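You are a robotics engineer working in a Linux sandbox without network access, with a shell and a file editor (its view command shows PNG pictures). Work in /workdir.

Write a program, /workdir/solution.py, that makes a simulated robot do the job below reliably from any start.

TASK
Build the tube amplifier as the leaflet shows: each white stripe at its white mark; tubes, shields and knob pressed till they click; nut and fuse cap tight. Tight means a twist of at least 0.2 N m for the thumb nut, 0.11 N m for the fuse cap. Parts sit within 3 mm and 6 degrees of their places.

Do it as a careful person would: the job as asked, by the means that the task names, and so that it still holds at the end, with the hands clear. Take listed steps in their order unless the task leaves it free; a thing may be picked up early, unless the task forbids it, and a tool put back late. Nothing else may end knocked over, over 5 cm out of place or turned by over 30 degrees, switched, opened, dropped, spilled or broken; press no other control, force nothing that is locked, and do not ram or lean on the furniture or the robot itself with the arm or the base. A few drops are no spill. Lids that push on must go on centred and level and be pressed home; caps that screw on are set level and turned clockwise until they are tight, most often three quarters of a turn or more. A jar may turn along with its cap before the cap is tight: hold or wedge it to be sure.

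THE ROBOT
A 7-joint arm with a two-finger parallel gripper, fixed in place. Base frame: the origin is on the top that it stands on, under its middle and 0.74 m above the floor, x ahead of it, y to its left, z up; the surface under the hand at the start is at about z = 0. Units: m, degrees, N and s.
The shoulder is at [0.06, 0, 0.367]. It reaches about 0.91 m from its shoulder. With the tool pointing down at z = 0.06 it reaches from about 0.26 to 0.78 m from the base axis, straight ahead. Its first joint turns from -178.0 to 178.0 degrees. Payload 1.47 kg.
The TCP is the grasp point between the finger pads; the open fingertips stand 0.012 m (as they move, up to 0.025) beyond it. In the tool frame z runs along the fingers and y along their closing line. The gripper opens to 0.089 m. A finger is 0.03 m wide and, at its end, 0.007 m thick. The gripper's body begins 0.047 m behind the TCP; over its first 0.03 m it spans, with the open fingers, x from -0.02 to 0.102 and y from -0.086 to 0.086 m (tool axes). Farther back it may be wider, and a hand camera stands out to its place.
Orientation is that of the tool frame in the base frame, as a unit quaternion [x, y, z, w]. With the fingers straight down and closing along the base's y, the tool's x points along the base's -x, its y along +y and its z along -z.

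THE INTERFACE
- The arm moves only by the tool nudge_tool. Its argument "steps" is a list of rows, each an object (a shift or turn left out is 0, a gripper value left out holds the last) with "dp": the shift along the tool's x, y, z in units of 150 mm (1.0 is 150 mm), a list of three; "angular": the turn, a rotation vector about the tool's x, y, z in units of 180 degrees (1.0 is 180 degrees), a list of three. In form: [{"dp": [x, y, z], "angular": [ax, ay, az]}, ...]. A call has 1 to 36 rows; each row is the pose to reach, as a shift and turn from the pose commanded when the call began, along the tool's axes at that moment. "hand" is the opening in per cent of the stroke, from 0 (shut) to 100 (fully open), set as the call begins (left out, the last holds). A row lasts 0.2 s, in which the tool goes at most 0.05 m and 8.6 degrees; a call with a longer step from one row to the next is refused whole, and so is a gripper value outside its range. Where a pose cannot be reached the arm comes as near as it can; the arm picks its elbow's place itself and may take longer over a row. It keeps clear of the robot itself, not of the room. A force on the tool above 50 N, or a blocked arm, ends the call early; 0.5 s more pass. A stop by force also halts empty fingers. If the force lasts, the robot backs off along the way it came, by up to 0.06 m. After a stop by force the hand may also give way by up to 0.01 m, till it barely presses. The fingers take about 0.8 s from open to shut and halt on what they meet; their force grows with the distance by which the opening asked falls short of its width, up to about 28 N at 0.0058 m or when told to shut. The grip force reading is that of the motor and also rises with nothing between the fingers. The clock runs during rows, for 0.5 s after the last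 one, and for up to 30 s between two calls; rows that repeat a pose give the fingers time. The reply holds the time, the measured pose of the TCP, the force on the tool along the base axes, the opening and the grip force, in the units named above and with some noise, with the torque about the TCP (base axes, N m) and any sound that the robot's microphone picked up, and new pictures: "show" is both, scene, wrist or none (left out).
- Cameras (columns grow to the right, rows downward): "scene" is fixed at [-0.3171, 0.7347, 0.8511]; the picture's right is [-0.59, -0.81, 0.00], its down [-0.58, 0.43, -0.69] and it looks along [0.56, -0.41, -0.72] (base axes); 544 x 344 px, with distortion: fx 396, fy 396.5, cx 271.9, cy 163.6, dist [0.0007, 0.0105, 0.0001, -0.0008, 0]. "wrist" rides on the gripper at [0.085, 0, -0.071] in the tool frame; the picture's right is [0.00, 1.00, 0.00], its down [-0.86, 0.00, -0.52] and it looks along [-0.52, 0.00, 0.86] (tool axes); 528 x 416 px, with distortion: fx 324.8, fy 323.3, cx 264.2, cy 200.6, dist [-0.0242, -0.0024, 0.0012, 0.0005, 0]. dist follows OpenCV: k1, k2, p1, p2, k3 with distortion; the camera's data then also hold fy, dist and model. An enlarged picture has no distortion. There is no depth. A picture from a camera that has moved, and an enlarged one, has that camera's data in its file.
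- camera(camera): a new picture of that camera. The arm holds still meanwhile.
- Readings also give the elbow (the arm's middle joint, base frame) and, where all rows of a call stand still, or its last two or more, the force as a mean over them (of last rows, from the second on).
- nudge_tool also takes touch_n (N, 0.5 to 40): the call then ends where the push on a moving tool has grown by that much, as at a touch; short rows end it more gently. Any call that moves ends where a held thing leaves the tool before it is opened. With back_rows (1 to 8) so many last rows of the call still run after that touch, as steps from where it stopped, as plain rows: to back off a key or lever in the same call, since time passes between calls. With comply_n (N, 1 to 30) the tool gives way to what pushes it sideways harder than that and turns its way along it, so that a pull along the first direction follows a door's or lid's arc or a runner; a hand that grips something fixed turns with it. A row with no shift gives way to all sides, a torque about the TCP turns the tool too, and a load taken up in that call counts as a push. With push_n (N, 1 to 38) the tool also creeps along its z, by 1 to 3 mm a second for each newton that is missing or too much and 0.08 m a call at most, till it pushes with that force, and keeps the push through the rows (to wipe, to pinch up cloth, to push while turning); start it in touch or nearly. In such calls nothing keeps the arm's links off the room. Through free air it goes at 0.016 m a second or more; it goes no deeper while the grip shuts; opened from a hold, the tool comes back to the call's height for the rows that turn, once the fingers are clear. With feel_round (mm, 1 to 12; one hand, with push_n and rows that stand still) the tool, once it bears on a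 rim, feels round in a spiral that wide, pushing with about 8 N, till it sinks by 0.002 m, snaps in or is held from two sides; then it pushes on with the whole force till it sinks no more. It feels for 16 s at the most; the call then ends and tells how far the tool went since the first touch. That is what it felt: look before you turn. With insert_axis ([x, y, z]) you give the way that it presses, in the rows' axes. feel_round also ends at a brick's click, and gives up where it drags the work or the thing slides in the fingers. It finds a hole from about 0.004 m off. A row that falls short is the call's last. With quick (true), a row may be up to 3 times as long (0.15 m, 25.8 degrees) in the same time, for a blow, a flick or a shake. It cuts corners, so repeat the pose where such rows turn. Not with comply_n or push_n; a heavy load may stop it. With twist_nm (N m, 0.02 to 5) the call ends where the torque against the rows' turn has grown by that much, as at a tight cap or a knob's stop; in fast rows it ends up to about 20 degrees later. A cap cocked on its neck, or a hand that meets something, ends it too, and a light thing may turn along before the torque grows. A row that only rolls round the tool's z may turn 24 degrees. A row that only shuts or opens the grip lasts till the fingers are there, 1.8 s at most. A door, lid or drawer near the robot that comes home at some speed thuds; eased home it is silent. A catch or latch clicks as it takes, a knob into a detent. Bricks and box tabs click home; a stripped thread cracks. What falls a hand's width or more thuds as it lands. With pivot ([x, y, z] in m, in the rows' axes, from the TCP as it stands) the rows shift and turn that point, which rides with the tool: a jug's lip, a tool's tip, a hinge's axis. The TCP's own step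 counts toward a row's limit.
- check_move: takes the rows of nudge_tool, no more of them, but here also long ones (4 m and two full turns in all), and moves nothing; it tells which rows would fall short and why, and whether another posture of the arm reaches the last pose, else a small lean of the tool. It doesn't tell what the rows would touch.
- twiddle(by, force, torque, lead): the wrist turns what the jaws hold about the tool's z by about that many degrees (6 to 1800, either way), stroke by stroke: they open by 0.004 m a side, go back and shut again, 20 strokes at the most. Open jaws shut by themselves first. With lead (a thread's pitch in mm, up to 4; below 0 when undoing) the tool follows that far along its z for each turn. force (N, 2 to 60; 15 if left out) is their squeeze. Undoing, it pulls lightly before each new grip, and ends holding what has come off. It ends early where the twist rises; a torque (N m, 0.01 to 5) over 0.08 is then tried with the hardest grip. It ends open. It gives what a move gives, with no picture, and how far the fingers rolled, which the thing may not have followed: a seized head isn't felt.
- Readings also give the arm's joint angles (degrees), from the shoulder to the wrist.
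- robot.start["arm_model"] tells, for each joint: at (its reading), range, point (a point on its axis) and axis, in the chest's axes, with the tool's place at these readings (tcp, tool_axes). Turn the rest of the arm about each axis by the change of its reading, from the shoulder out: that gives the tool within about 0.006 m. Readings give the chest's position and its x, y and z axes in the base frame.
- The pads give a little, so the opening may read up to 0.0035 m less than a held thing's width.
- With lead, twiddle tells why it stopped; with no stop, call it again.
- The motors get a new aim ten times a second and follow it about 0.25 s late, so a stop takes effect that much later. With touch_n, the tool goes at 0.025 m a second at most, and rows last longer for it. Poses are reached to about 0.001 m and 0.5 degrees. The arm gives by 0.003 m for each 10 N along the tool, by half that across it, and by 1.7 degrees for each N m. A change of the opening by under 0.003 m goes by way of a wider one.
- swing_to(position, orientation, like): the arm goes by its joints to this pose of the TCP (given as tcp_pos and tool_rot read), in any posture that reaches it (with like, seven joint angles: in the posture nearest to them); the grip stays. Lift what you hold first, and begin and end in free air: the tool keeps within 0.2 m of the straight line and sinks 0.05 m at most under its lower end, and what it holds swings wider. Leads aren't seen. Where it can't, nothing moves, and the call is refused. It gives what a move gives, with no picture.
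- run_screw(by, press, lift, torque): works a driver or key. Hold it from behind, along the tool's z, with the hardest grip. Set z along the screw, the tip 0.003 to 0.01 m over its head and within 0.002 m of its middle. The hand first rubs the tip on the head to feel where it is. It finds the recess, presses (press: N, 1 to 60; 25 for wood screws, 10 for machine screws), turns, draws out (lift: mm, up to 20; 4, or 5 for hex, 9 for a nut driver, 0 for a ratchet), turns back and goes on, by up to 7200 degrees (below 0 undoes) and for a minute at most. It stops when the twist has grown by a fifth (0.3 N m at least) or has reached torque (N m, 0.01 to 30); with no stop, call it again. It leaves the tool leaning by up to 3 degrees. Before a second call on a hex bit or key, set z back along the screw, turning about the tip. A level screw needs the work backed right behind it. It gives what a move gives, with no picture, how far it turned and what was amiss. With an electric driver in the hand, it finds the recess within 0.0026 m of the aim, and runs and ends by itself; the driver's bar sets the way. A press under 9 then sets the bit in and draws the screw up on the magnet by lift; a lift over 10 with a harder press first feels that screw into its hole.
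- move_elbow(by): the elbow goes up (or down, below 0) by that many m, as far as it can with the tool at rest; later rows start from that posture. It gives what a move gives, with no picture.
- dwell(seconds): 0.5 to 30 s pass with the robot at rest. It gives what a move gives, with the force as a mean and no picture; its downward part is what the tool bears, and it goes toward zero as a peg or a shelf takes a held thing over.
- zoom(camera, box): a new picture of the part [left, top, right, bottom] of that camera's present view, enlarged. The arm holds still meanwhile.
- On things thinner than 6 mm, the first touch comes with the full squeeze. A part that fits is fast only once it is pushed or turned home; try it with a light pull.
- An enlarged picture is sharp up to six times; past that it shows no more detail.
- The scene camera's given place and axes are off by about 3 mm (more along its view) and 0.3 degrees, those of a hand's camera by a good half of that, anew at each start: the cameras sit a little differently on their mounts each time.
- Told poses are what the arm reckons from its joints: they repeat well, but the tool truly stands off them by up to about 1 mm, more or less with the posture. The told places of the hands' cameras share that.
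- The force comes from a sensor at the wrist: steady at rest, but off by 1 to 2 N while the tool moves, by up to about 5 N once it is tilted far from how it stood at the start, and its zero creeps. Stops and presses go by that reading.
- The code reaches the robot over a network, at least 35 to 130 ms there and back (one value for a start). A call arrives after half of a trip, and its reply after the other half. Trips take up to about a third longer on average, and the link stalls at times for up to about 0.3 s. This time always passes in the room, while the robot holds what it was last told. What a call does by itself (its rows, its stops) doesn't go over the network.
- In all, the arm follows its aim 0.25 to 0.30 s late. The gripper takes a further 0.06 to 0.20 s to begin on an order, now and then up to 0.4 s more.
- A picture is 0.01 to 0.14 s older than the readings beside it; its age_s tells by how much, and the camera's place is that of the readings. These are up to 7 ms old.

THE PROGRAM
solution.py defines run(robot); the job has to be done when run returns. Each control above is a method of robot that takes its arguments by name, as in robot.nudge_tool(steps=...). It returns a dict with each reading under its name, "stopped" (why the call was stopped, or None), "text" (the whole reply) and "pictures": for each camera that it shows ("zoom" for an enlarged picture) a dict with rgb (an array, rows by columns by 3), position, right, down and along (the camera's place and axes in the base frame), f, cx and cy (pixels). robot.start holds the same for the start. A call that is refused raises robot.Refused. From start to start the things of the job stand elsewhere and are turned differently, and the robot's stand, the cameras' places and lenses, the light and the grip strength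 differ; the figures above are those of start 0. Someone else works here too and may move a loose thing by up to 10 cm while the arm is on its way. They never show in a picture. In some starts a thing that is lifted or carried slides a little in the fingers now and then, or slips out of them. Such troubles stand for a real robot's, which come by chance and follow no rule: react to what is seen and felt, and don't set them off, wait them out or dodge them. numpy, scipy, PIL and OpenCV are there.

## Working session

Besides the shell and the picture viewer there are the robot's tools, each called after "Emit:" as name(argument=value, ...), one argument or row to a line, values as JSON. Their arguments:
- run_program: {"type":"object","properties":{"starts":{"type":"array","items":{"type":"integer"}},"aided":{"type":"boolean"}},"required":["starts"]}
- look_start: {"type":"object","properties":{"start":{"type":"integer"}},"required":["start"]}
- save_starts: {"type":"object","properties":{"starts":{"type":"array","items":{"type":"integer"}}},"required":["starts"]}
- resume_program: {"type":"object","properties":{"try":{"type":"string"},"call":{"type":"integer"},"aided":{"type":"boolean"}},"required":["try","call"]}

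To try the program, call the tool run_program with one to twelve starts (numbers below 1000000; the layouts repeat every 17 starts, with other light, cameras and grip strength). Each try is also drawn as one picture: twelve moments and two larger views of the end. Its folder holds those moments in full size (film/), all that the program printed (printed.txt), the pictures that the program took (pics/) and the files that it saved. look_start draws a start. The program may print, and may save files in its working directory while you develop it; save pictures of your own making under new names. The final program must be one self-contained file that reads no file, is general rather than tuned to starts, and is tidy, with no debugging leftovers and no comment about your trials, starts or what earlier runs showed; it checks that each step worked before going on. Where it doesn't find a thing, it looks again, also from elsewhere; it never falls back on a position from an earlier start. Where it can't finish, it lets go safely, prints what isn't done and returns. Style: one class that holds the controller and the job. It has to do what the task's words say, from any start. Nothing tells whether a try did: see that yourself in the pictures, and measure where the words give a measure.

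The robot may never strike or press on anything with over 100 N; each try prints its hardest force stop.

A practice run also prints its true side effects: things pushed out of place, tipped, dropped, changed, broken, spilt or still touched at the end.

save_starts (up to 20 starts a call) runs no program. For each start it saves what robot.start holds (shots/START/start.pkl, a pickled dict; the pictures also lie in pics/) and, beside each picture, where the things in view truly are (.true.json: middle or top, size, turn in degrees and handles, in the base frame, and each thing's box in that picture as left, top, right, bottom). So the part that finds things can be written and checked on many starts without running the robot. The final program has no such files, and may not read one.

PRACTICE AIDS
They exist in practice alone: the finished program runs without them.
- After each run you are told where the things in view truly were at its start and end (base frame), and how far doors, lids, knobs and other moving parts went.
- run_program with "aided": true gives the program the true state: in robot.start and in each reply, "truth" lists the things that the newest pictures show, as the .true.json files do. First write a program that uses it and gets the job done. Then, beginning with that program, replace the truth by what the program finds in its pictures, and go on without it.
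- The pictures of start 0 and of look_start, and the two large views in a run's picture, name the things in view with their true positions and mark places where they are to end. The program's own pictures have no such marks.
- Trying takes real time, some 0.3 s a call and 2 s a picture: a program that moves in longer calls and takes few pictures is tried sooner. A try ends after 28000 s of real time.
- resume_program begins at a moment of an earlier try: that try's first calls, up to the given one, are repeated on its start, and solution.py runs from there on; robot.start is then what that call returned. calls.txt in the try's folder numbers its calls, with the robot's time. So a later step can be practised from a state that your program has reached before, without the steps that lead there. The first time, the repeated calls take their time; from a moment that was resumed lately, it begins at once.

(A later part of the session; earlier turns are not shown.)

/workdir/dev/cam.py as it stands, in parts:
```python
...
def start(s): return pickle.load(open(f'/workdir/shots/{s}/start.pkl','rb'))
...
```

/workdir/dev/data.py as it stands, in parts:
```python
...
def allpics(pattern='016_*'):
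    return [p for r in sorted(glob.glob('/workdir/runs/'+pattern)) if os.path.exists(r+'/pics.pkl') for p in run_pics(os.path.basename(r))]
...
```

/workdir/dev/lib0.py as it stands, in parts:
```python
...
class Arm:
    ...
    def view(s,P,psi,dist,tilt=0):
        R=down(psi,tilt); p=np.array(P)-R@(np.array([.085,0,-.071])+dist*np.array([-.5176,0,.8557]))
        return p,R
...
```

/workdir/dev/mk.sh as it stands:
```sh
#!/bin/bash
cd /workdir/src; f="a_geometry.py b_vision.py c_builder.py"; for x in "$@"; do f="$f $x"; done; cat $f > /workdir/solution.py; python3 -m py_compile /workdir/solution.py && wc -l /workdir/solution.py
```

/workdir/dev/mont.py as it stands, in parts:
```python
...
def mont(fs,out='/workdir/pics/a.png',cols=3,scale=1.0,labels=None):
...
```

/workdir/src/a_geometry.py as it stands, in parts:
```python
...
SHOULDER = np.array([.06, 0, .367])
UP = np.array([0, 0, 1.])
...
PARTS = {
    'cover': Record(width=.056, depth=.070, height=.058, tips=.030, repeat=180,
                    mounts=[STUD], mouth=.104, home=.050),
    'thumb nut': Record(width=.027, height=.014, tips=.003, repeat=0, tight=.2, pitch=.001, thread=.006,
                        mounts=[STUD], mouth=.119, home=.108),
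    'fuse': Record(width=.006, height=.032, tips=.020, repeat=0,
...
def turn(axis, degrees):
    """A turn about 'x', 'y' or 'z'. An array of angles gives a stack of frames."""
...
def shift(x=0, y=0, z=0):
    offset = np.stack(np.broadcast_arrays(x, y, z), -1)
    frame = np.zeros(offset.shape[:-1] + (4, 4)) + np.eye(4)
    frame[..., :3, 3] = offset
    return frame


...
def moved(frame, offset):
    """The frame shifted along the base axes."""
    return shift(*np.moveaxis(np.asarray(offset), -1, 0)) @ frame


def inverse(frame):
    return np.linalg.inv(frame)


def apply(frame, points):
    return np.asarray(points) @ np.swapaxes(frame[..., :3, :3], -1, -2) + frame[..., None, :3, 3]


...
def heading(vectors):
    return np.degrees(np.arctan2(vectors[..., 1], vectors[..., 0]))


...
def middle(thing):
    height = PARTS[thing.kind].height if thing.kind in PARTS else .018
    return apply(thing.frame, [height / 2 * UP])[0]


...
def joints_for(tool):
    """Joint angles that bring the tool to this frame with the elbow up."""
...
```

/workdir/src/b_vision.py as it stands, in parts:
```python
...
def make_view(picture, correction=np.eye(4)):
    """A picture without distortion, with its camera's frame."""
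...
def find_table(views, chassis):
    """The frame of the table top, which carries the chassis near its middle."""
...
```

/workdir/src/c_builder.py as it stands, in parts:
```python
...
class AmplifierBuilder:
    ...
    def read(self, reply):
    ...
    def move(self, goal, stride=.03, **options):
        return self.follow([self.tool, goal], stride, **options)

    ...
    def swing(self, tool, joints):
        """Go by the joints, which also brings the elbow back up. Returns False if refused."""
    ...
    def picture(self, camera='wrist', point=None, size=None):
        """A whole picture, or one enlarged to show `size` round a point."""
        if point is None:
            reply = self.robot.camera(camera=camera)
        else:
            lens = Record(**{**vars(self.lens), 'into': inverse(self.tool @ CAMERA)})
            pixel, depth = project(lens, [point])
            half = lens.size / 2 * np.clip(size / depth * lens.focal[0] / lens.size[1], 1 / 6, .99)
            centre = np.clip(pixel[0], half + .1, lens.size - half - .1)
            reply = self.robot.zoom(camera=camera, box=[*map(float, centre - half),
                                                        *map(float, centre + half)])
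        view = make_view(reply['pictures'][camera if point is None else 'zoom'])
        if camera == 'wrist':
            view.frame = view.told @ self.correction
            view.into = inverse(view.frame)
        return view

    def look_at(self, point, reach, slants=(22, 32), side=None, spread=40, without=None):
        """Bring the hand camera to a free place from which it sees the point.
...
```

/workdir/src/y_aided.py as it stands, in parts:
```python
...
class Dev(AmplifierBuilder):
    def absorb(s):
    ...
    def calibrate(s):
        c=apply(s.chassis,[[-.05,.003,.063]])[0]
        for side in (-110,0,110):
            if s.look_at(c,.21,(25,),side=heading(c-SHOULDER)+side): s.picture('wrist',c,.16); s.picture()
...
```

View /workdir/pics/a.png

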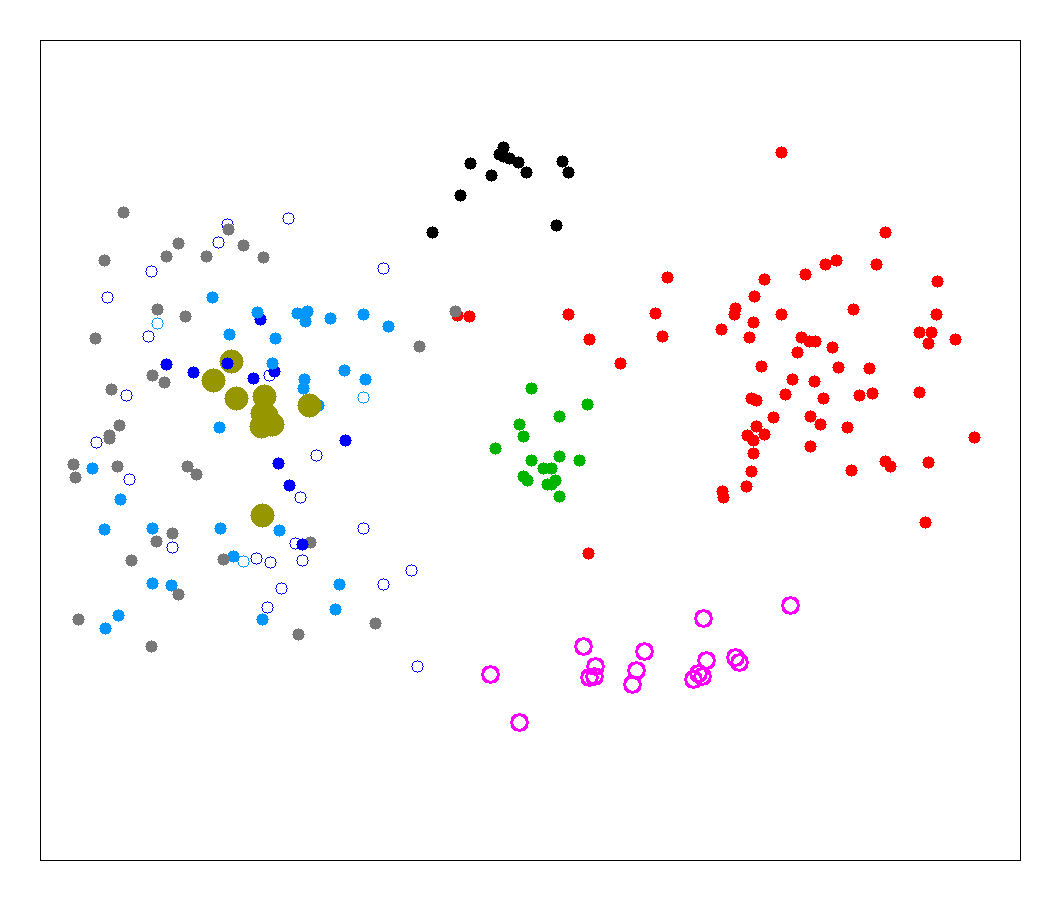

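```bash
cd /workdir && cat > src/y_collect.py <<'EOF'
class Dev(Dev):
    def survey(s):
        s.lens=make_view(s.robot.start['pictures']['wrist'])
        s.absorb(); views=[make_view(s.robot.start['pictures']['scene'])]
        s.table=find_table(views,s.chassis)
        s.move(moved(s.tool,(.42-s.tool[2,3])*UP))
        home=turn('z',heading(s.chassis[:3,3]-SHOULDER)); home=moved(home@shift(.32,0,.42)@turn('x',180),SHOULDER*[1,1,0])
        if not s.swing(home,joints_for(home)): print('NO HOME')
        views.append(s.picture()); views.append(s.picture('scene'))
        s.table=find_table(views,s.chassis)
    def sweep(s):
        for x,y in ((-.12,.14),(-.14,-.12),(-.35,-.17),(-.33,0),(-.33,.19),(.1,.14),(.33,.21),(.34,.04),(.28,-.1)):
            if s.look_at(apply(s.table,[[x,y,.03]])[0],.36,(8,16,24)): s.picture()
            else: print('NO VIEW',x,y)
    def inspect(s,part):
        s.subject=part.kind; side=None; tube='tube' in part.kind and part.frame[2,2]>.7
        for i in range(3 if tube else 2 if part.kind in('fuse','tall tube','short tube') else 1):
            if s.look_at(middle(part),.22 if tube else .19,(35,45) if tube else (22,32),side=side,without=part): s.picture('wrist',middle(part),PARTS[part.kind].height*.7+.05)
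            else: print('NO LOOK',part.kind)
            side=heading(s.tool[:3,0])+120
    def build(s):
        s.survey(); s.calibrate(); s.sweep()
        for part in sorted([p for p in s.loose if p.kind in PARTS],key=lambda p:heading(apply(inverse(s.table),[middle(p)])[0]-apply(inverse(s.table),[SHOULDER])[0])):
            s.inspect(part)
EOF
dev/mk.sh y_aided.py y_collect.py z_log.py
python3 - <<'EOF'
import re
p='/workdir/src/c_builder.py'; s=open(p).read()
s=s.replace("""        view = make_view(reply['pictures'][camera if point is None else 'zoom'])
        if camera == 'wrist':
            view.frame = view.told @ self.correction
            view.into = inverse(view.frame)
        return view
""","""        return make_view(reply['pictures'][camera if point is None else 'zoom'],
                         self.correction if camera == 'wrist' else np.eye(4))
""")
open(p,'w').write(s)
EOF
dev/mk.sh y_aided.py y_collect.py z_log.py
```

```text
1419 /workdir/solution.py
1416 /workdir/solution.py
```

Emit:
run_program(
  starts=[68,69,70,71,72,73,74,75,76],
  aided=true,
)

```text
start 68: the program ran to its end; ended at 135 s after 101 calls; force stops 0; side effects: none; picture: runs/019_start68/film.png
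truly, at the start (base frame, m): amplifier chassis middle [0.233, 0.184, 0.06], turned -87.0 degrees; transformer cover middle [0.38, -0.014, 0.029], turned 85.0 degrees; tall vacuum tube middle [0.339, 0.482, 0.056], turned -97.0 degrees; tall vacuum tube middle [0.157, 0.433, 0.017], turned 83.0 degrees; short vacuum tube middle [0.312, 0.417, 0.042], turned -87.0 degrees; short vacuum tube middle [0.132, 0.564, 0.037], turned -153.0 degrees; tube shield middle [0.342, 0.583, 0.039], turned 93.0 degrees; tube shield middle [0.457, 0.631, 0.039], turned -105.0 degrees; thumb nut middle [0.28, -0.239, 0.007], turned 95.0 degrees; fuse cap middle [0.256, -0.15, 0.013], turned -167.0 degrees; tube holder middle [0.293, 0.463, 0.009], turned -112.0 degrees
truly, at the end (base frame, m): amplifier chassis middle [0.233, 0.184, 0.06], turned -87.0 degrees; transformer cover middle [0.397, 0.064, 0.029], turned 87.0 degrees; tall vacuum tube middle [0.339, 0.482, 0.056], turned -97.0 degrees; tall vacuum tube middle [0.157, 0.433, 0.017], turned 83.0 degrees; short vacuum tube middle [0.312, 0.417, 0.042], turned -87.0 degrees; short vacuum tube middle [0.132, 0.564, 0.037], turned -153.0 degrees; tube shield middle [0.342, 0.583, 0.039], turned 93.0 degrees; tube shield middle [0.457, 0.631, 0.039], turned -105.0 degrees; thumb nut middle [0.28, -0.239, 0.007], turned 95.0 degrees; fuse cap middle [0.256, -0.15, 0.013], turned -167.0 degrees; tube holder middle [0.293, 0.463, 0.009], turned -112.0 degrees
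MOVED cover [ 0.38  -0.014  0.029] [0.396 0.057 0.029]
cpu 6.489521239 calls 101 pics 36 robot time 134.9

start 69: the program ran to its end; ended at 113 s after 92 calls; force stops 0; side effects: none; picture: runs/019_start69/film.png
truly, at the start (base frame, m): amplifier chassis middle [0.328, -0.016, 0.06], turned -139.0 degrees; transformer cover middle [0.222, -0.297, 0.029], turned 141.0 degrees; tall vacuum tube middle [0.526, 0.283, 0.017], turned 43.0 degrees; tall vacuum tube middle [0.446, 0.224, 0.017], turned 52.0 degrees; short vacuum tube middle [0.546, 0.078, 0.042], turned -108.0 degrees; short vacuum tube middle [0.587, 0.318, 0.037], turned -155.0 degrees; tube shield middle [0.471, 0.368, 0.039], turned -60.0 degrees; tube shield middle [0.736, 0.082, 0.039], turned 108.0 degrees; fuse cap middle [0.134, -0.279, 0.013], turned 180.0 degrees; amplifier knob middle [0.193, -0.234, 0.009], turned -129.0 degrees; leaflet middle [0.565, -0.124, 0.133], turned -131.0 degrees; fuse block middle [0.172, -0.142, 0.007], turned -161.0 degrees
truly, at the end (base frame, m): amplifier chassis middle [0.328, -0.016, 0.06], turned -139.0 degrees; tall vacuum tube middle [0.526, 0.283, 0.017], turned 43.0 degrees; tall vacuum tube middle [0.446, 0.224, 0.017], turned 52.0 degrees; short vacuum tube middle [0.587, 0.318, 0.037], turned -155.0 degrees; tube shield middle [0.471, 0.368, 0.039], turned -60.0 degrees; tube shield middle [0.736, 0.082, 0.039], turned 108.0 degrees; thumb nut middle [0.002, -0.235, 0.007], turned -63.0 degrees; tube holder middle [0.544, 0.127, 0.009], turned -133.0 degrees
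cpu 6.111069069 calls 92 pics 35 robot time 113.3

start 70: the program ran to its end; ended at 109 s after 90 calls; force stops 0; side effects: none; picture: runs/019_start70/film.png
truly, at the start (base frame, m): amplifier chassis middle [0.231, -0.11, 0.06], turned -130.0 degrees; transformer cover middle [0.406, -0.151, 0.029], turned -50.0 degrees; tall vacuum tube middle [0.571, 0.194, 0.017], turned -95.0 degrees; tall vacuum tube middle [0.337, 0.167, 0.017], turned 57.0 degrees; short vacuum tube middle [0.473, -0.085, 0.037], turned 62.0 degrees; short vacuum tube middle [0.299, 0.123, 0.037], turned 139.0 degrees; tube shield middle [0.622, 0.057, 0.039], turned -149.0 degrees; tube shield middle [0.453, 0.205, 0.039], turned 51.0 degrees; thumb nut middle [0.104, -0.284, 0.007], turned 58.0 degrees; fuse cap middle [0.214, -0.352, 0.013], turned 50.0 degrees; amplifier knob middle [-0.022, -0.347, 0.009], turned 81.0 degrees; tube holder middle [0.474, 0.056, 0.009], turned -133.0 degrees; leaflet middle [0.504, -0.268, 0.133], turned -135.0 degrees
truly, at the end (base frame, m): amplifier chassis middle [0.231, -0.11, 0.06], turned -130.0 degrees; transformer cover middle [0.406, -0.151, 0.029], turned -50.0 degrees; tall vacuum tube middle [0.571, 0.194, 0.017], turned -95.0 degrees; tall vacuum tube middle [0.337, 0.167, 0.017], turned 57.0 degrees; short vacuum tube middle [0.473, -0.085, 0.037], turned 62.0 degrees; short vacuum tube middle [0.299, 0.123, 0.037], turned 139.0 degrees; tube shield middle [0.622, 0.057, 0.039], turned -149.0 degrees; tube shield middle [0.453, 0.205, 0.039], turned 51.0 degrees; thumb nut middle [0.104, -0.284, 0.007], turned 58.0 degrees; amplifier knob middle [-0.022, -0.347, 0.009], turned 81.0 degrees;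 tube holder middle [0.474, 0.056, 0.009], turned -133.0 degrees
cpu 5.434239786 calls 90 pics 35 robot time 109.0

start 71: the program ran to its end; ended at 115 s after 96 calls; force stops 0; side effects: none; picture: runs/019_start71/film.png
truly, at the start (base frame, m): amplifier chassis middle [0.259, -0.105, 0.06], turned -142.0 degrees; transformer cover middle [0.13, -0.333, 0.029], turned -139.0 degrees; tall vacuum tube middle [0.64, -0.049, 0.017], turned -151.0 degrees; tall vacuum tube middle [0.409, 0.087, 0.056], turned -177.0 degrees; short vacuum tube middle [0.516, -0.038, 0.037], turned 109.0 degrees; short vacuum tube middle [0.558, 0.217, 0.037], turned 7.0 degrees; tube shield middle [0.296, 0.184, 0.039], turned 37.0 degrees; tube shield middle [0.465, 0.253, 0.039], turned -88.0 degrees; thumb nut middle [0.406, -0.16, 0.007], turned -6.0 degrees; fuse cap middle [0.227, -0.398, 0.013], turned 28.0 degrees; amplifier knob middle [0.078, -0.385, 0.009], turned 118.0 degrees; leaflet middle [0.483, -0.302, 0.133], turned -137.0 degrees; tube holder middle [0.455, 0.068, 0.009], turned -157.0 degrees
truly, at the end (base frame, m): amplifier chassis middle [0.259, -0.105, 0.06], turned -142.0 degrees; transformer cover middle [0.13, -0.333, 0.029], turned -139.0 degrees; tall vacuum tube middle [0.64, -0.049, 0.017], turned -151.0 degrees; tall vacuum tube middle [0.409, 0.087, 0.056], turned -177.0 degrees; short vacuum tube middle [0.516, -0.038, 0.037], turned 109.0 degrees; short vacuum tube middle [0.558, 0.217, 0.037], turned 7.0 degrees; tube shield middle [0.296, 0.184, 0.039], turned 37.0 degrees; tube shield middle [0.465, 0.253, 0.039], turned -88.0 degrees; thumb nut middle [0.406, -0.16, 0.007], turned -6.0 degrees; amplifier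 knob middle [0.078, -0.385, 0.009], turned 118.0 degrees; tube holder middle [0.455, 0.068, 0.009], turned -157.0 degrees
cpu 6.03432798 calls 96 pics 36 robot time 114.8

start 72: the program ran to its end; ended at 122 s after 97 calls; force stops 0; side effects: none; picture: runs/019_start72/film.png
truly, at the start (base frame, m): amplifier chassis middle [0.255, 0.085, 0.06], turned -97.0 degrees; transformer cover middle [0.249, -0.284, 0.029], turned 113.0 degrees; tall vacuum tube middle [0.34, 0.37, 0.056], turned -74.0 degrees; tall vacuum tube middle [0.271, 0.299, 0.056], turned -109.0 degrees; short vacuum tube middle [0.341, 0.3, 0.042], turned -64.0 degrees; short vacuum tube middle [0.212, 0.524, 0.037], turned -96.0 degrees; tube shield middle [0.169, 0.334, 0.039], turned 80.0 degrees; tube shield middle [0.245, 0.457, 0.039], turned -4.0 degrees; thumb nut middle [0.258, -0.109, 0.007], turned -155.0 degrees; fuse cap middle [0.313, -0.107, 0.013], turned 124.0 degrees; amplifier knob middle [0.447, -0.181, 0.009], turned 53.0 degrees; tube holder middle [0.306, 0.335, 0.009], turned -89.0 degrees; leaflet middle [0.516, 0.184, 0.133], turned -92.0 degrees
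truly, at the end (base frame, m): amplifier chassis middle [0.255, 0.085, 0.06], turned -97.0 degrees; transformer cover middle [0.249, -0.284, 0.029], turned 113.0 degrees; tall vacuum tube middle [0.34, 0.37, 0.056], turned -74.0 degrees; tall vacuum tube middle [0.271, 0.299, 0.056], turned -109.0 degrees; short vacuum tube middle [0.341, 0.3, 0.042], turned -64.0 degrees; short vacuum tube middle [0.212, 0.524, 0.037], turned -96.0 degrees; tube shield middle [0.169, 0.334, 0.039], turned 80.0 degrees; tube shield middle [0.245, 0.457, 0.039], turned -4.0 degrees; thumb nut middle [0.258, -0.109, 0.007], turned -155.0 degrees; fuse cap middle [0.313, -0.107, 0.013], turned 124.0 degrees; amplifier knob middle [0.447, -0.181, 0.009], turned 53.0 degrees; tube holder middle [0.306, 0.335, 0.009], turned -89.0 degrees
cpu 5.943489818 calls 97 pics 37 robot time 121.8

start 73: the program ran to its end; ended at 120 s after 97 calls; force stops 0; side effects: none; picture: runs/019_start73/film.png
truly, at the start (base frame, m): amplifier chassis middle [0.325, -0.098, 0.06], turned -126.0 degrees; transformer cover middle [0.142, -0.408, 0.029], turned -19.0 degrees; tall vacuum tube middle [0.74, 0.167, 0.017], turned 111.0 degrees; tall vacuum tube middle [0.332, 0.144, 0.017], turned -38.0 degrees; short vacuum tube middle [0.592, 0.077, 0.042], turned -127.0 degrees; short vacuum tube middle [0.403, 0.285, 0.037], turned -19.0 degrees; tube shield middle [0.719, 0.204, 0.039], turned -2.0 degrees; tube shield middle [0.641, 0.263, 0.039], turned 148.0 degrees; thumb nut middle [0.219, 0.007, 0.007], turned 134.0 degrees; fuse cap middle [0.159, -0.246, 0.013], turned -90.0 degrees; amplifier knob middle [0.263, -0.343, 0.009], turned 68.0 degrees; leaflet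 middle [0.554, -0.216, 0.133], turned -133.0 degrees; tube holder middle [0.607, 0.124, 0.009], turned -152.0 degrees
truly, at the end (base frame, m): amplifier chassis middle [0.325, -0.098, 0.06], turned -126.0 degrees; transformer cover middle [0.142, -0.408, 0.029], turned -19.0 degrees; tall vacuum tube middle [0.74, 0.167, 0.017], turned 111.0 degrees; tall vacuum tube middle [0.332, 0.144, 0.017], turned -38.0 degrees; short vacuum tube middle [0.592, 0.077, 0.042], turned -127.0 degrees; short vacuum tube middle [0.403, 0.285, 0.037], turned -19.0 degrees; tube shield middle [0.719, 0.204, 0.039], turned -2.0 degrees; tube shield middle [0.641, 0.263, 0.039], turned 148.0 degrees; thumb nut middle [0.219, 0.007, 0.007], turned 134.0 degrees; fuse cap middle [0.159, -0.246, 0.013], turned -90.0 degrees; tube holder middle [0.607, 0.124, 0.009], turned -152.0 degrees
cpu 6.470320769 calls 97 pics 35 robot time 120.0

start 74: the program ran to its end; ended at 136 s after 102 calls; force stops 0; side effects: none; picture: runs/019_start74/film.png
truly, at the start (base frame, m): amplifier chassis middle [0.295, -0.067, 0.06], turned -144.0 degrees; transformer cover middle [0.169, -0.446, 0.029], turned -36.0 degrees; tall vacuum tube middle [0.574, 0.093, 0.017], turned 137.0 degrees; tall vacuum tube middle [0.431, 0.189, 0.056], turned -146.0 degrees; short vacuum tube middle [0.598, 0.029, 0.037], turned 80.0 degrees; short vacuum tube middle [0.472, 0.246, 0.042], turned -136.0 degrees; tube shield middle [0.703, 0.053, 0.039], turned -45.0 degrees; tube shield middle [0.643, 0.172, 0.039], turned -42.0 degrees; fuse cap middle [0.135, -0.321, 0.013], turned 5.0 degrees; amplifier knob middle [0.15, -0.262, 0.009], turned 125.0 degrees; leaflet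 middle [0.477, -0.216, 0.133], turned -133.0 degrees; tube holder middle [0.48, 0.197, 0.009], turned -126.0 degrees
truly, at the end (base frame, m): amplifier chassis middle [0.295, -0.067, 0.06], turned -144.0 degrees; tall vacuum tube middle [0.574, 0.093, 0.017], turned 137.0 degrees; tall vacuum tube middle [0.431, 0.189, 0.056], turned -146.0 degrees; short vacuum tube middle [0.598, 0.029, 0.037], turned 80.0 degrees; short vacuum tube middle [0.472, 0.246, 0.042], turned -136.0 degrees; tube shield middle [0.703, 0.053, 0.039], turned -45.0 degrees; tube shield middle [0.643, 0.172, 0.039], turned -42.0 degrees; amplifier knob middle [0.15, -0.262, 0.009], turned 125.0 degrees; tube holder middle [0.48, 0.197, 0.009], turned -126.0 degrees
cpu 7.965433168 calls 102 pics 36 robot time 136.4

start 75: the program ran to its end; ended at 118 s after 88 calls; force stops 0; side effects: none; picture: runs/019_start75/film.png
truly, at the start (base frame, m): amplifier chassis middle [0.27, 0.06, 0.06], turned -90.0 degrees; transformer cover middle [0.384, -0.17, 0.029], turned 167.0 degrees; tall vacuum tube middle [0.387, 0.323, 0.056], turned -75.0 degrees; tall vacuum tube middle [0.209, 0.283, 0.017], turned 6.0 degrees; short vacuum tube middle [0.388, 0.253, 0.042], turned -65.0 degrees; short vacuum tube middle [0.078, 0.478, 0.037], turned 68.0 degrees; tube shield middle [0.232, 0.387, 0.039], turned -169.0 degrees; tube shield middle [0.147, 0.36, 0.039], turned 57.0 degrees; thumb nut middle [0.216, -0.348, 0.007], turned -20.0 degrees; fuse cap middle [0.429, -0.084, 0.013], turned 139.0 degrees; amplifier knob middle [0.374, -0.336, 0.009], turned -159.0 degrees; leaflet middle [0.559, 0.08, 0.133], turned -90.0 degrees; fuse block middle [0.266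, -0.17, 0.007], turned -71.0 degrees
truly, at the end (base frame, m): amplifier chassis middle [0.27, 0.06, 0.06], turned -90.0 degrees; transformer cover middle [0.384, -0.17, 0.029], turned 167.0 degrees; tall vacuum tube middle [0.387, 0.323, 0.056], turned -75.0 degrees; short vacuum tube middle [0.388, 0.253, 0.042], turned -65.0 degrees; short vacuum tube middle [0.078, 0.478, 0.037], turned 68.0 degrees; tube shield middle [0.232, 0.387, 0.039], turned -169.0 degrees; tube shield middle [0.147, 0.36, 0.039], turned 57.0 degrees; fuse cap middle [0.429, -0.084, 0.013], turned 139.0 degrees; amplifier knob middle [0.374, -0.336, 0.009], turned -159.0 degrees; tube holder middle [0.352, 0.288, 0.009], turned -90.0 degrees
cpu 5.171429009 calls 88 pics 36 robot time 117.8

start 76: the program ran to its end; ended at 114 s after 88 calls; force stops 0; side effects: none; picture: runs/019_start76/film.png
truly, at the start (base frame, m): amplifier chassis middle [0.284, -0.035, 0.06], turned -130.0 degrees; transformer cover middle [0.24, -0.452, 0.029], turned -60.0 degrees; tall vacuum tube middle [0.6, 0.258, 0.017], turned -81.0 degrees; tall vacuum tube middle [0.4, 0.127, 0.017], turned 29.0 degrees; short vacuum tube middle [0.593, 0.013, 0.037], turned -10.0 degrees; short vacuum tube middle [0.461, 0.235, 0.015], turned 65.0 degrees; tube shield middle [0.489, -0.042, 0.039], turned 151.0 degrees; tube shield middle [0.707, 0.011, 0.039], turned 115.0 degrees; fuse cap middle [0.335, -0.172, 0.013], turned -76.0 degrees; amplifier knob middle [0.225, -0.318, 0.009], turned -61.0 degrees; leaflet middle [0.558, -0.233, 0.133], turned -135.0 degrees; fuse block middle [0.121, -0.279, 0.007], turned -158.0 degrees
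truly, at the end (base frame, m): amplifier chassis middle [0.284, -0.035, 0.06], turned -130.0 degrees; transformer cover middle [0.24, -0.452, 0.029], turned -60.0 degrees; tall vacuum tube middle [0.6, 0.258, 0.017], turned -81.0 degrees; tall vacuum tube middle [0.4, 0.127, 0.017], turned 29.0 degrees; short vacuum tube middle [0.593, 0.013, 0.037], turned -10.0 degrees; short vacuum tube middle [0.461, 0.235, 0.015], turned 65.0 degrees; tube shield middle [0.489, -0.042, 0.039], turned 151.0 degrees; tube shield middle [0.707, 0.011, 0.039], turned 115.0 degrees; tube holder middle [0.544, 0.127, 0.009], turned -133.0 degrees
NO VIEW 0.33 0.21
cpu 7.147910506 calls 88 pics 33 robot time 114.1
```

Emit:
run_program(
  starts=[77,78,79,80,81,82,83,84],
  aided=true,
)

```text
start 77: the program ran to its end; ended at 123 s after 94 calls; force stops 0; side effects: none; picture: runs/020_start77/film.png
truly, at the start (base frame, m): amplifier chassis middle [0.24, -0.116, 0.06], turned -130.0 degrees; transformer cover middle [0.11, -0.368, 0.029], turned 25.0 degrees; tall vacuum tube middle [0.597, -0.112, 0.017], turned -26.0 degrees; tall vacuum tube middle [0.431, 0.069, 0.056], turned 174.0 degrees; short vacuum tube middle [0.45, -0.106, 0.037], turned -30.0 degrees; short vacuum tube middle [0.498, 0.085, 0.042], turned -176.0 degrees; tube shield middle [0.249, 0.113, 0.039], turned 114.0 degrees; tube shield middle [0.57, 0.154, 0.039], turned 163.0 degrees; thumb nut middle [0.249, -0.293, 0.007], turned 77.0 degrees; fuse cap middle [0.084, -0.246, 0.013], turned 97.0 degrees; tube holder middle [0.473, 0.043, 0.009], turned -166.0 degrees; leaflet middle [0.432, -0.342, 0.133], turned -136.0 degrees
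truly, at the end (base frame, m): amplifier chassis middle [0.24, -0.116, 0.06], turned -130.0 degrees; tall vacuum tube middle [0.597, -0.112, 0.017], turned -26.0 degrees; tall vacuum tube middle [0.431, 0.069, 0.056], turned 174.0 degrees; short vacuum tube middle [0.45, -0.106, 0.037], turned -30.0 degrees; short vacuum tube middle [0.498, 0.085, 0.042], turned -176.0 degrees; tube shield middle [0.249, 0.113, 0.039], turned 114.0 degrees; tube shield middle [0.57, 0.154, 0.039], turned 163.0 degrees; thumb nut middle [0.249, -0.293, 0.007], turned 77.0 degrees; tube holder middle [0.473, 0.043, 0.009], turned -166.0 degrees
cpu 5.3286581 calls 94 pics 36 robot time 123.1

start 78: the program ran to its end; ended at 108 s after 93 calls; force stops 0; side effects: none; picture: runs/020_start78/film.png
truly, at the start (base frame, m): amplifier chassis middle [0.027, -0.238, 0.06], turned 172.0 degrees; transformer cover middle [-0.237, -0.376, 0.029], turned 7.0 degrees; tall vacuum tube middle [0.345, -0.364, 0.056], turned -164.0 degrees; tall vacuum tube middle [0.31, -0.119, 0.017], turned -101.0 degrees; short vacuum tube middle [0.21, -0.328, 0.015], turned 146.0 degrees; short vacuum tube middle [0.459, -0.114, 0.037], turned -85.0 degrees; tube shield middle [0.465, -0.291, 0.039], turned 49.0 degrees; tube shield middle [0.392, -0.485, 0.039], turned -83.0 degrees; thumb nut middle [0.004, -0.407, 0.007], turned 76.0 degrees; fuse cap middle [-0.277, -0.246, 0.013], turned 90.0 degrees; amplifier knob middle [-0.083, -0.407, 0.009], turned -120.0 degrees; leaflet middle [0.113, -0.557, 0.133], turned -179.0 degrees; tube holder middle [0.309, -0.33, 0.009], turned -179.0 degrees
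truly, at the end (base frame, m): amplifier chassis middle [0.027, -0.238, 0.06], turned 172.0 degrees; transformer cover middle [-0.237, -0.376, 0.029], turned 7.0 degrees; tall vacuum tube middle [0.345, -0.364, 0.056], turned -164.0 degrees; tall vacuum tube middle [0.31, -0.119, 0.017], turned -101.0 degrees; short vacuum tube middle [0.459, -0.114, 0.037], turned -85.0 degrees; tube shield middle [0.465, -0.291, 0.039], turned 49.0 degrees; tube shield middle [0.392, -0.485, 0.039], turned -83.0 degrees; fuse cap middle [-0.277, -0.246, 0.013], turned 90.0 degrees; tube holder middle [0.309, -0.33, 0.009], turned -179.0 degrees
cpu 5.273345927 calls 93 pics 35 robot time 107.8

start 79: the program ran to its end; ended at 118 s after 98 calls; force stops 0; side effects: none; picture: runs/020_start79/film.png
truly, at the start (base frame, m): amplifier chassis middle [0.239, 0.187, 0.06], turned -94.0 degrees; transformer cover middle [0.392, 0.024, 0.029], turned 58.0 degrees; tall vacuum tube middle [0.34, 0.551, 0.056], turned -60.0 degrees; tall vacuum tube middle [0.155, 0.485, 0.017], turned -60.0 degrees; short vacuum tube middle [0.336, 0.379, 0.037], turned -153.0 degrees; short vacuum tube middle [0.183, 0.59, 0.037], turned 78.0 degrees; tube shield middle [0.456, 0.483, 0.039], turned -134.0 degrees; tube shield middle [0.091, 0.662, 0.039], turned -43.0 degrees; thumb nut middle [0.382, -0.07, 0.007], turned -158.0 degrees; fuse cap middle [0.463, -0.09, 0.013], turned 11.0 degrees; amplifier knob middle [0.261, -0.174, 0.009], turned 134.0 degrees
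truly, at the end (base frame, m): amplifier chassis middle [0.239, 0.187, 0.06], turned -94.0 degrees; transformer cover middle [0.392, 0.024, 0.029], turned 58.0 degrees; tall vacuum tube middle [0.34, 0.551, 0.056], turned -60.0 degrees; short vacuum tube middle [0.336, 0.379, 0.037], turned -153.0 degrees; short vacuum tube middle [0.183, 0.59, 0.037], turned 78.0 degrees; tube shield middle [0.456, 0.483, 0.039], turned -134.0 degrees; tube shield middle [0.091, 0.662, 0.039], turned -43.0 degrees; thumb nut middle [0.382, -0.07, 0.007], turned -158.0 degrees; fuse cap middle [0.463, -0.09, 0.013], turned 11.0 degrees; tube holder middle [0.315, 0.508, 0.009], turned -75.0 degrees
cpu 5.446800658 calls 98 pics 36 robot time 118.4

start 80: the program ran to its end; ended at 116 s after 88 calls; force stops 0; side effects: none; picture: runs/020_start80/film.png
truly, at the start (base frame, m): amplifier chassis middle [0.344, -0.042, 0.06], turned -125.0 degrees; tall vacuum tube middle [0.669, 0.077, 0.017], turned -44.0 degrees; tall vacuum tube middle [0.31, 0.202, 0.017], turned -2.0 degrees; short vacuum tube middle [0.511, 0.113, 0.042], turned -108.0 degrees; short vacuum tube middle [0.465, 0.277, 0.037], turned -57.0 degrees; tube shield middle [0.501, 0.332, 0.039], turned -113.0 degrees; tube shield middle [0.757, 0.123, 0.039], turned 12.0 degrees; thumb nut middle [0.176, -0.192, 0.007], turned 27.0 degrees; fuse cap middle [0.095, -0.354, 0.013], turned -90.0 degrees; tube holder middle [0.509, 0.163, 0.009], turned -133.0 degrees; leaflet middle [0.528, -0.186, 0.133], turned -136.0 degrees
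truly, at the end (base frame, m): amplifier chassis middle [0.344, -0.042, 0.06], turned -125.0 degrees; transformer cover middle [0.334, -0.385, 0.029], turned 40.0 degrees; tall vacuum tube middle [0.669, 0.077, 0.017], turned -44.0 degrees; tall vacuum tube middle [0.31, 0.202, 0.017], turned -2.0 degrees; short vacuum tube middle [0.511, 0.113, 0.042], turned -108.0 degrees; short vacuum tube middle [0.465, 0.277, 0.037], turned -57.0 degrees; tube shield middle [0.501, 0.332, 0.039], turned -113.0 degrees; tube shield middle [0.757, 0.123, 0.039], turned 12.0 degrees; thumb nut middle [0.176, -0.192, 0.007], turned 27.0 degrees; amplifier knob middle [0.253, -0.237, 0.009], turned -67.0 degrees; tube holder middle [0.509, 0.163, 0.009], turned -133.0 degrees
NO VIEW -0.33 0.19
NO VIEW 0.1 0.14
cpu 5.70010818 calls 88 pics 33 robot time 116.1

start 81: the program ran to its end; ended at 104 s after 85 calls; force stops 0; side effects: none; picture: runs/020_start81/film.png
truly, at the start (base frame, m): amplifier chassis middle [0.272, -0.058, 0.06], turned -126.0 degrees; transformer cover middle [0.15, -0.367, 0.029], turned 97.0 degrees; tall vacuum tube middle [0.616, 0.166, 0.017], turned 134.0 degrees; tall vacuum tube middle [0.524, -0.105, 0.017], turned -42.0 degrees; short vacuum tube middle [0.645, 0.093, 0.015], turned 57.0 degrees; short vacuum tube middle [0.412, 0.154, 0.037], turned 123.0 degrees; tube shield middle [0.594, 0.26, 0.039], turned -50.0 degrees; tube shield middle [0.639, -0.023, 0.039], turned 116.0 degrees; fuse cap middle [0.328, -0.201, 0.013], turned -104.0 degrees; amplifier knob middle [-0.016, -0.299, 0.009], turned -84.0 degrees; tube holder middle [0.509, 0.092, 0.009], turned -133.0 degrees; leaflet middle [0.522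, -0.268, 0.133], turned -135.0 degrees
truly, at the end (base frame, m): amplifier chassis middle [0.272, -0.058, 0.06], turned -126.0 degrees; transformer cover middle [0.15, -0.367, 0.029], turned 97.0 degrees; tall vacuum tube middle [0.616, 0.166, 0.017], turned 134.0 degrees; tall vacuum tube middle [0.524, -0.105, 0.017], turned -42.0 degrees; short vacuum tube middle [0.645, 0.093, 0.015], turned 57.0 degrees; short vacuum tube middle [0.412, 0.154, 0.037], turned 123.0 degrees; tube shield middle [0.594, 0.26, 0.039], turned -50.0 degrees; tube shield middle [0.639, -0.023, 0.039], turned 116.0 degrees; fuse cap middle [0.328, -0.201, 0.013], turned -104.0 degrees; amplifier knob middle [-0.016, -0.299, 0.009], turned -84.0 degrees; tube holder middle [0.509, 0.092, 0.009], turned -133.0 degrees
cpu 4.910394178 calls 85 pics 34 robot time 103.7

start 82: the program ran to its end; ended at 118 s after 96 calls; force stops 0; side effects: none; picture: runs/020_start82/film.png
truly, at the start (base frame, m): amplifier chassis middle [0.324, -0.105, 0.06], turned -135.0 degrees; transformer cover middle [0.185, -0.47, 0.029], turned -36.0 degrees; tall vacuum tube middle [0.616, 0.103, 0.056], turned -94.0 degrees; tall vacuum tube middle [0.225, 0.139, 0.017], turned 46.0 degrees; short vacuum tube middle [0.593, 0.037, 0.042], turned -84.0 degrees; short vacuum tube middle [0.323, 0.157, 0.037], turned 0.0 degrees; tube shield middle [0.611, 0.239, 0.039], turned 27.0 degrees; tube shield middle [0.445, 0.257, 0.039], turned -175.0 degrees; thumb nut middle [0.133, -0.201, 0.007], turned -63.0 degrees; amplifier knob middle [0.064, -0.41, 0.009], turned -87.0 degrees; tube holder middle [0.571, 0.081, 0.009], turned -109.0 degrees
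truly, at the end (base frame, m): amplifier chassis middle [0.324, -0.105, 0.06], turned -135.0 degrees; transformer cover middle [0.185, -0.47, 0.029], turned -36.0 degrees; tall vacuum tube middle [0.616, 0.103, 0.056], turned -94.0 degrees; tall vacuum tube middle [0.225, 0.139, 0.017], turned 46.0 degrees; short vacuum tube middle [0.593, 0.037, 0.042], turned -84.0 degrees; short vacuum tube middle [0.323, 0.157, 0.037], turned 0.0 degrees; tube shield middle [0.611, 0.239, 0.039], turned 27.0 degrees; tube shield middle [0.445, 0.257, 0.039], turned -175.0 degrees; thumb nut middle [0.133, -0.201, 0.007], turned -63.0 degrees; fuse cap middle [0.249, -0.361, 0.013], turned -90.0 degrees; tube holder middle [0.571, 0.081, 0.009], turned -109.0 degrees
NO VIEW 0.33 0.21
cpu 5.79272715 calls 96 pics 35 robot time 118.2

start 83: the program ran to its end; ended at 112 s after 87 calls; force stops 0; side effects: none; picture: runs/020_start83/film.png
truly, at the start (base frame, m): amplifier chassis middle [0.292, 0.134, 0.06], turned -23.0 degrees; fuse middle [0.482, -0.005, 0.016], turned -30.0 degrees; tall vacuum tube middle [0.105, 0.525, 0.017], turned 136.0 degrees; tall vacuum tube middle [0.092, 0.278, 0.017], turned -7.0 degrees; short vacuum tube middle [0.126, 0.374, 0.037], turned 35.0 degrees; short vacuum tube middle [0.13, 0.463, 0.037], turned 101.0 degrees; tube shield middle [-0.057, 0.411, 0.039], turned -62.0 degrees; tube shield middle [-0.006, 0.47, 0.039], turned 142.0 degrees; thumb nut middle [0.544, -0.051, 0.007], turned -43.0 degrees; fuse cap middle [0.52, 0.049, 0.013], turned 8.0 degrees; tube holder middle [-0.016, 0.249, 0.009], turned -9.0 degrees
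truly, at the end (base frame, m): amplifier chassis middle [0.292, 0.134, 0.06], turned -23.0 degrees; tall vacuum tube middle [0.105, 0.525, 0.017], turned 136.0 degrees; tall vacuum tube middle [0.092, 0.278, 0.017], turned -7.0 degrees; short vacuum tube middle [0.126, 0.374, 0.037], turned 35.0 degrees; short vacuum tube middle [0.13, 0.463, 0.037], turned 101.0 degrees; tube shield middle [-0.057, 0.411, 0.039], turned -62.0 degrees; tube shield middle [-0.006, 0.47, 0.039], turned 142.0 degrees; tube holder middle [-0.016, 0.249, 0.009], turned -9.0 degrees
NO VIEW -0.14 -0.12
NO VIEW 0.1 0.14
cpu 5.13829602 calls 87 pics 33 robot time 112.2

start 84: the program ran to its end; ended at 114 s after 89 calls; force stops 0; side effects: none; picture: runs/020_start84/film.png
truly, at the start (base frame, m): amplifier chassis middle [0.217, 0.295, 0.06], turned -89.0 degrees; transformer cover middle [0.299, 0.029, 0.029], turned -179.0 degrees; tall vacuum tube middle [0.329, 0.642, 0.018], turned -56.0 degrees; tall vacuum tube middle [0.122, 0.495, 0.017], turned -90.0 degrees; short vacuum tube middle [0.353, 0.533, 0.037], turned -141.0 degrees; short vacuum tube middle [0.082, 0.638, 0.037], turned -27.0 degrees; tube shield middle [0.349, 0.605, 0.039], turned 171.0 degrees; tube shield middle [0.354, 0.335, 0.039], turned 114.0 degrees; thumb nut middle [0.356, -0.063, 0.007], turned 67.0 degrees; fuse cap middle [0.326, -0.165, 0.013], turned 138.0 degrees; amplifier knob middle [0.199, -0.1, 0.009], turned 15.0 degrees; leaflet middle [0.506, 0.237, 0.133], turned -90.0 degrees; tube holder middle [0.245, 0.525, 0.009], turned -88.0 degrees
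truly, at the end (base frame, m): amplifier chassis middle [0.217, 0.295, 0.06], turned -89.0 degrees; tall vacuum tube middle [0.329, 0.642, 0.018], turned -56.0 degrees; tall vacuum tube middle [0.122, 0.495, 0.017], turned -90.0 degrees; short vacuum tube middle [0.353, 0.533, 0.037], turned -141.0 degrees; short vacuum tube middle [0.082, 0.638, 0.037], turned -27.0 degrees; tube shield middle [0.349, 0.605, 0.039], turned 171.0 degrees; amplifier knob middle [0.199, -0.1, 0.009], turned 15.0 degrees; tube holder middle [0.245, 0.525, 0.009], turned -88.0 degrees
NO VIEW 0.28 -0.1
NO LOOK fuse cap
cpu 7.989501889 calls 89 pics 33 robot time 113.7
```

```bash
cd /workdir; cat dev/mont.py; du -sh runs
```

```text
import cv2,glob,sys,numpy as np,os
GAM=float(os.environ.get("G",1))
def mont(fs,out='/workdir/pics/a.png',cols=3,scale=1.0,labels=None):
    ims=[cv2.imread(f) if isinstance(f,str) else np.ascontiguousarray(f) for f in fs]
    H=max(i.shape[0] for i in ims);W=max(i.shape[1] for i in ims)
    o=[]
    for k,(f,i) in enumerate(zip(fs,ims)):
        i=cv2.copyMakeBorder(i,0,H-i.shape[0],0,W-i.shape[1],0)
        if GAM!=1: i=(255*(i/255.)**GAM).astype(np.uint8)
        if scale!=1: i=cv2.resize(i,None,fx=scale,fy=scale,interpolation=cv2.INTER_AREA)
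        t=labels[k] if labels else (os.path.basename(f)[:-4] if isinstance(f,str) else '')
        cv2.putText(i,str(t),(3,14),0,0.45,(0,255,255),1); o.append(i)
    while len(o)%cols:o.append(o[0]*0)
    cv2.imwrite(out,np.vstack([np.hstack(o[i:i+cols]) for i in range(0,len(o),cols)]))
if __name__=='__main__':
    run=glob.glob('/workdir/runs/%s*'%sys.argv[1])[0]
    ids=[]
    for t in sys.argv[2].split(','):
        if '-' in t: a,b=t.split('-'); ids+=range(int(a),int(b)+1)
        else: ids.append(int(t))
    fs=[f for i in ids for f in sorted(glob.glob(run+'/pics/%03d_*.png'%i))]
    mont(fs,cols=int(sys.argv[3]) if len(sys.argv)>3 else 3,scale=float(sys.argv[4]) if len(sys.argv)>4 else 1)
690M	runs
```

```bash
cd /workdir && cat > dev/w2.py <<'EOF'
import sys; sys.path[:0]=['/workdir','/workdir/dev']
from data import *; import mont
P=allpics(sys.argv[1]); Q=[p for p in P if any(w in p['who'] for w in sys.argv[2].split(','))]
mont.mont([p['file'] for p in Q],cols=4,scale=float(sys.argv[3]) if len(sys.argv)>3 else .85)
EOF
python3 dev/w2.py '020_start81' survey,sweep; df -h /workdir | tail -1
```

```text
/dev/vda        252G  2.1G   80G   3% /
```

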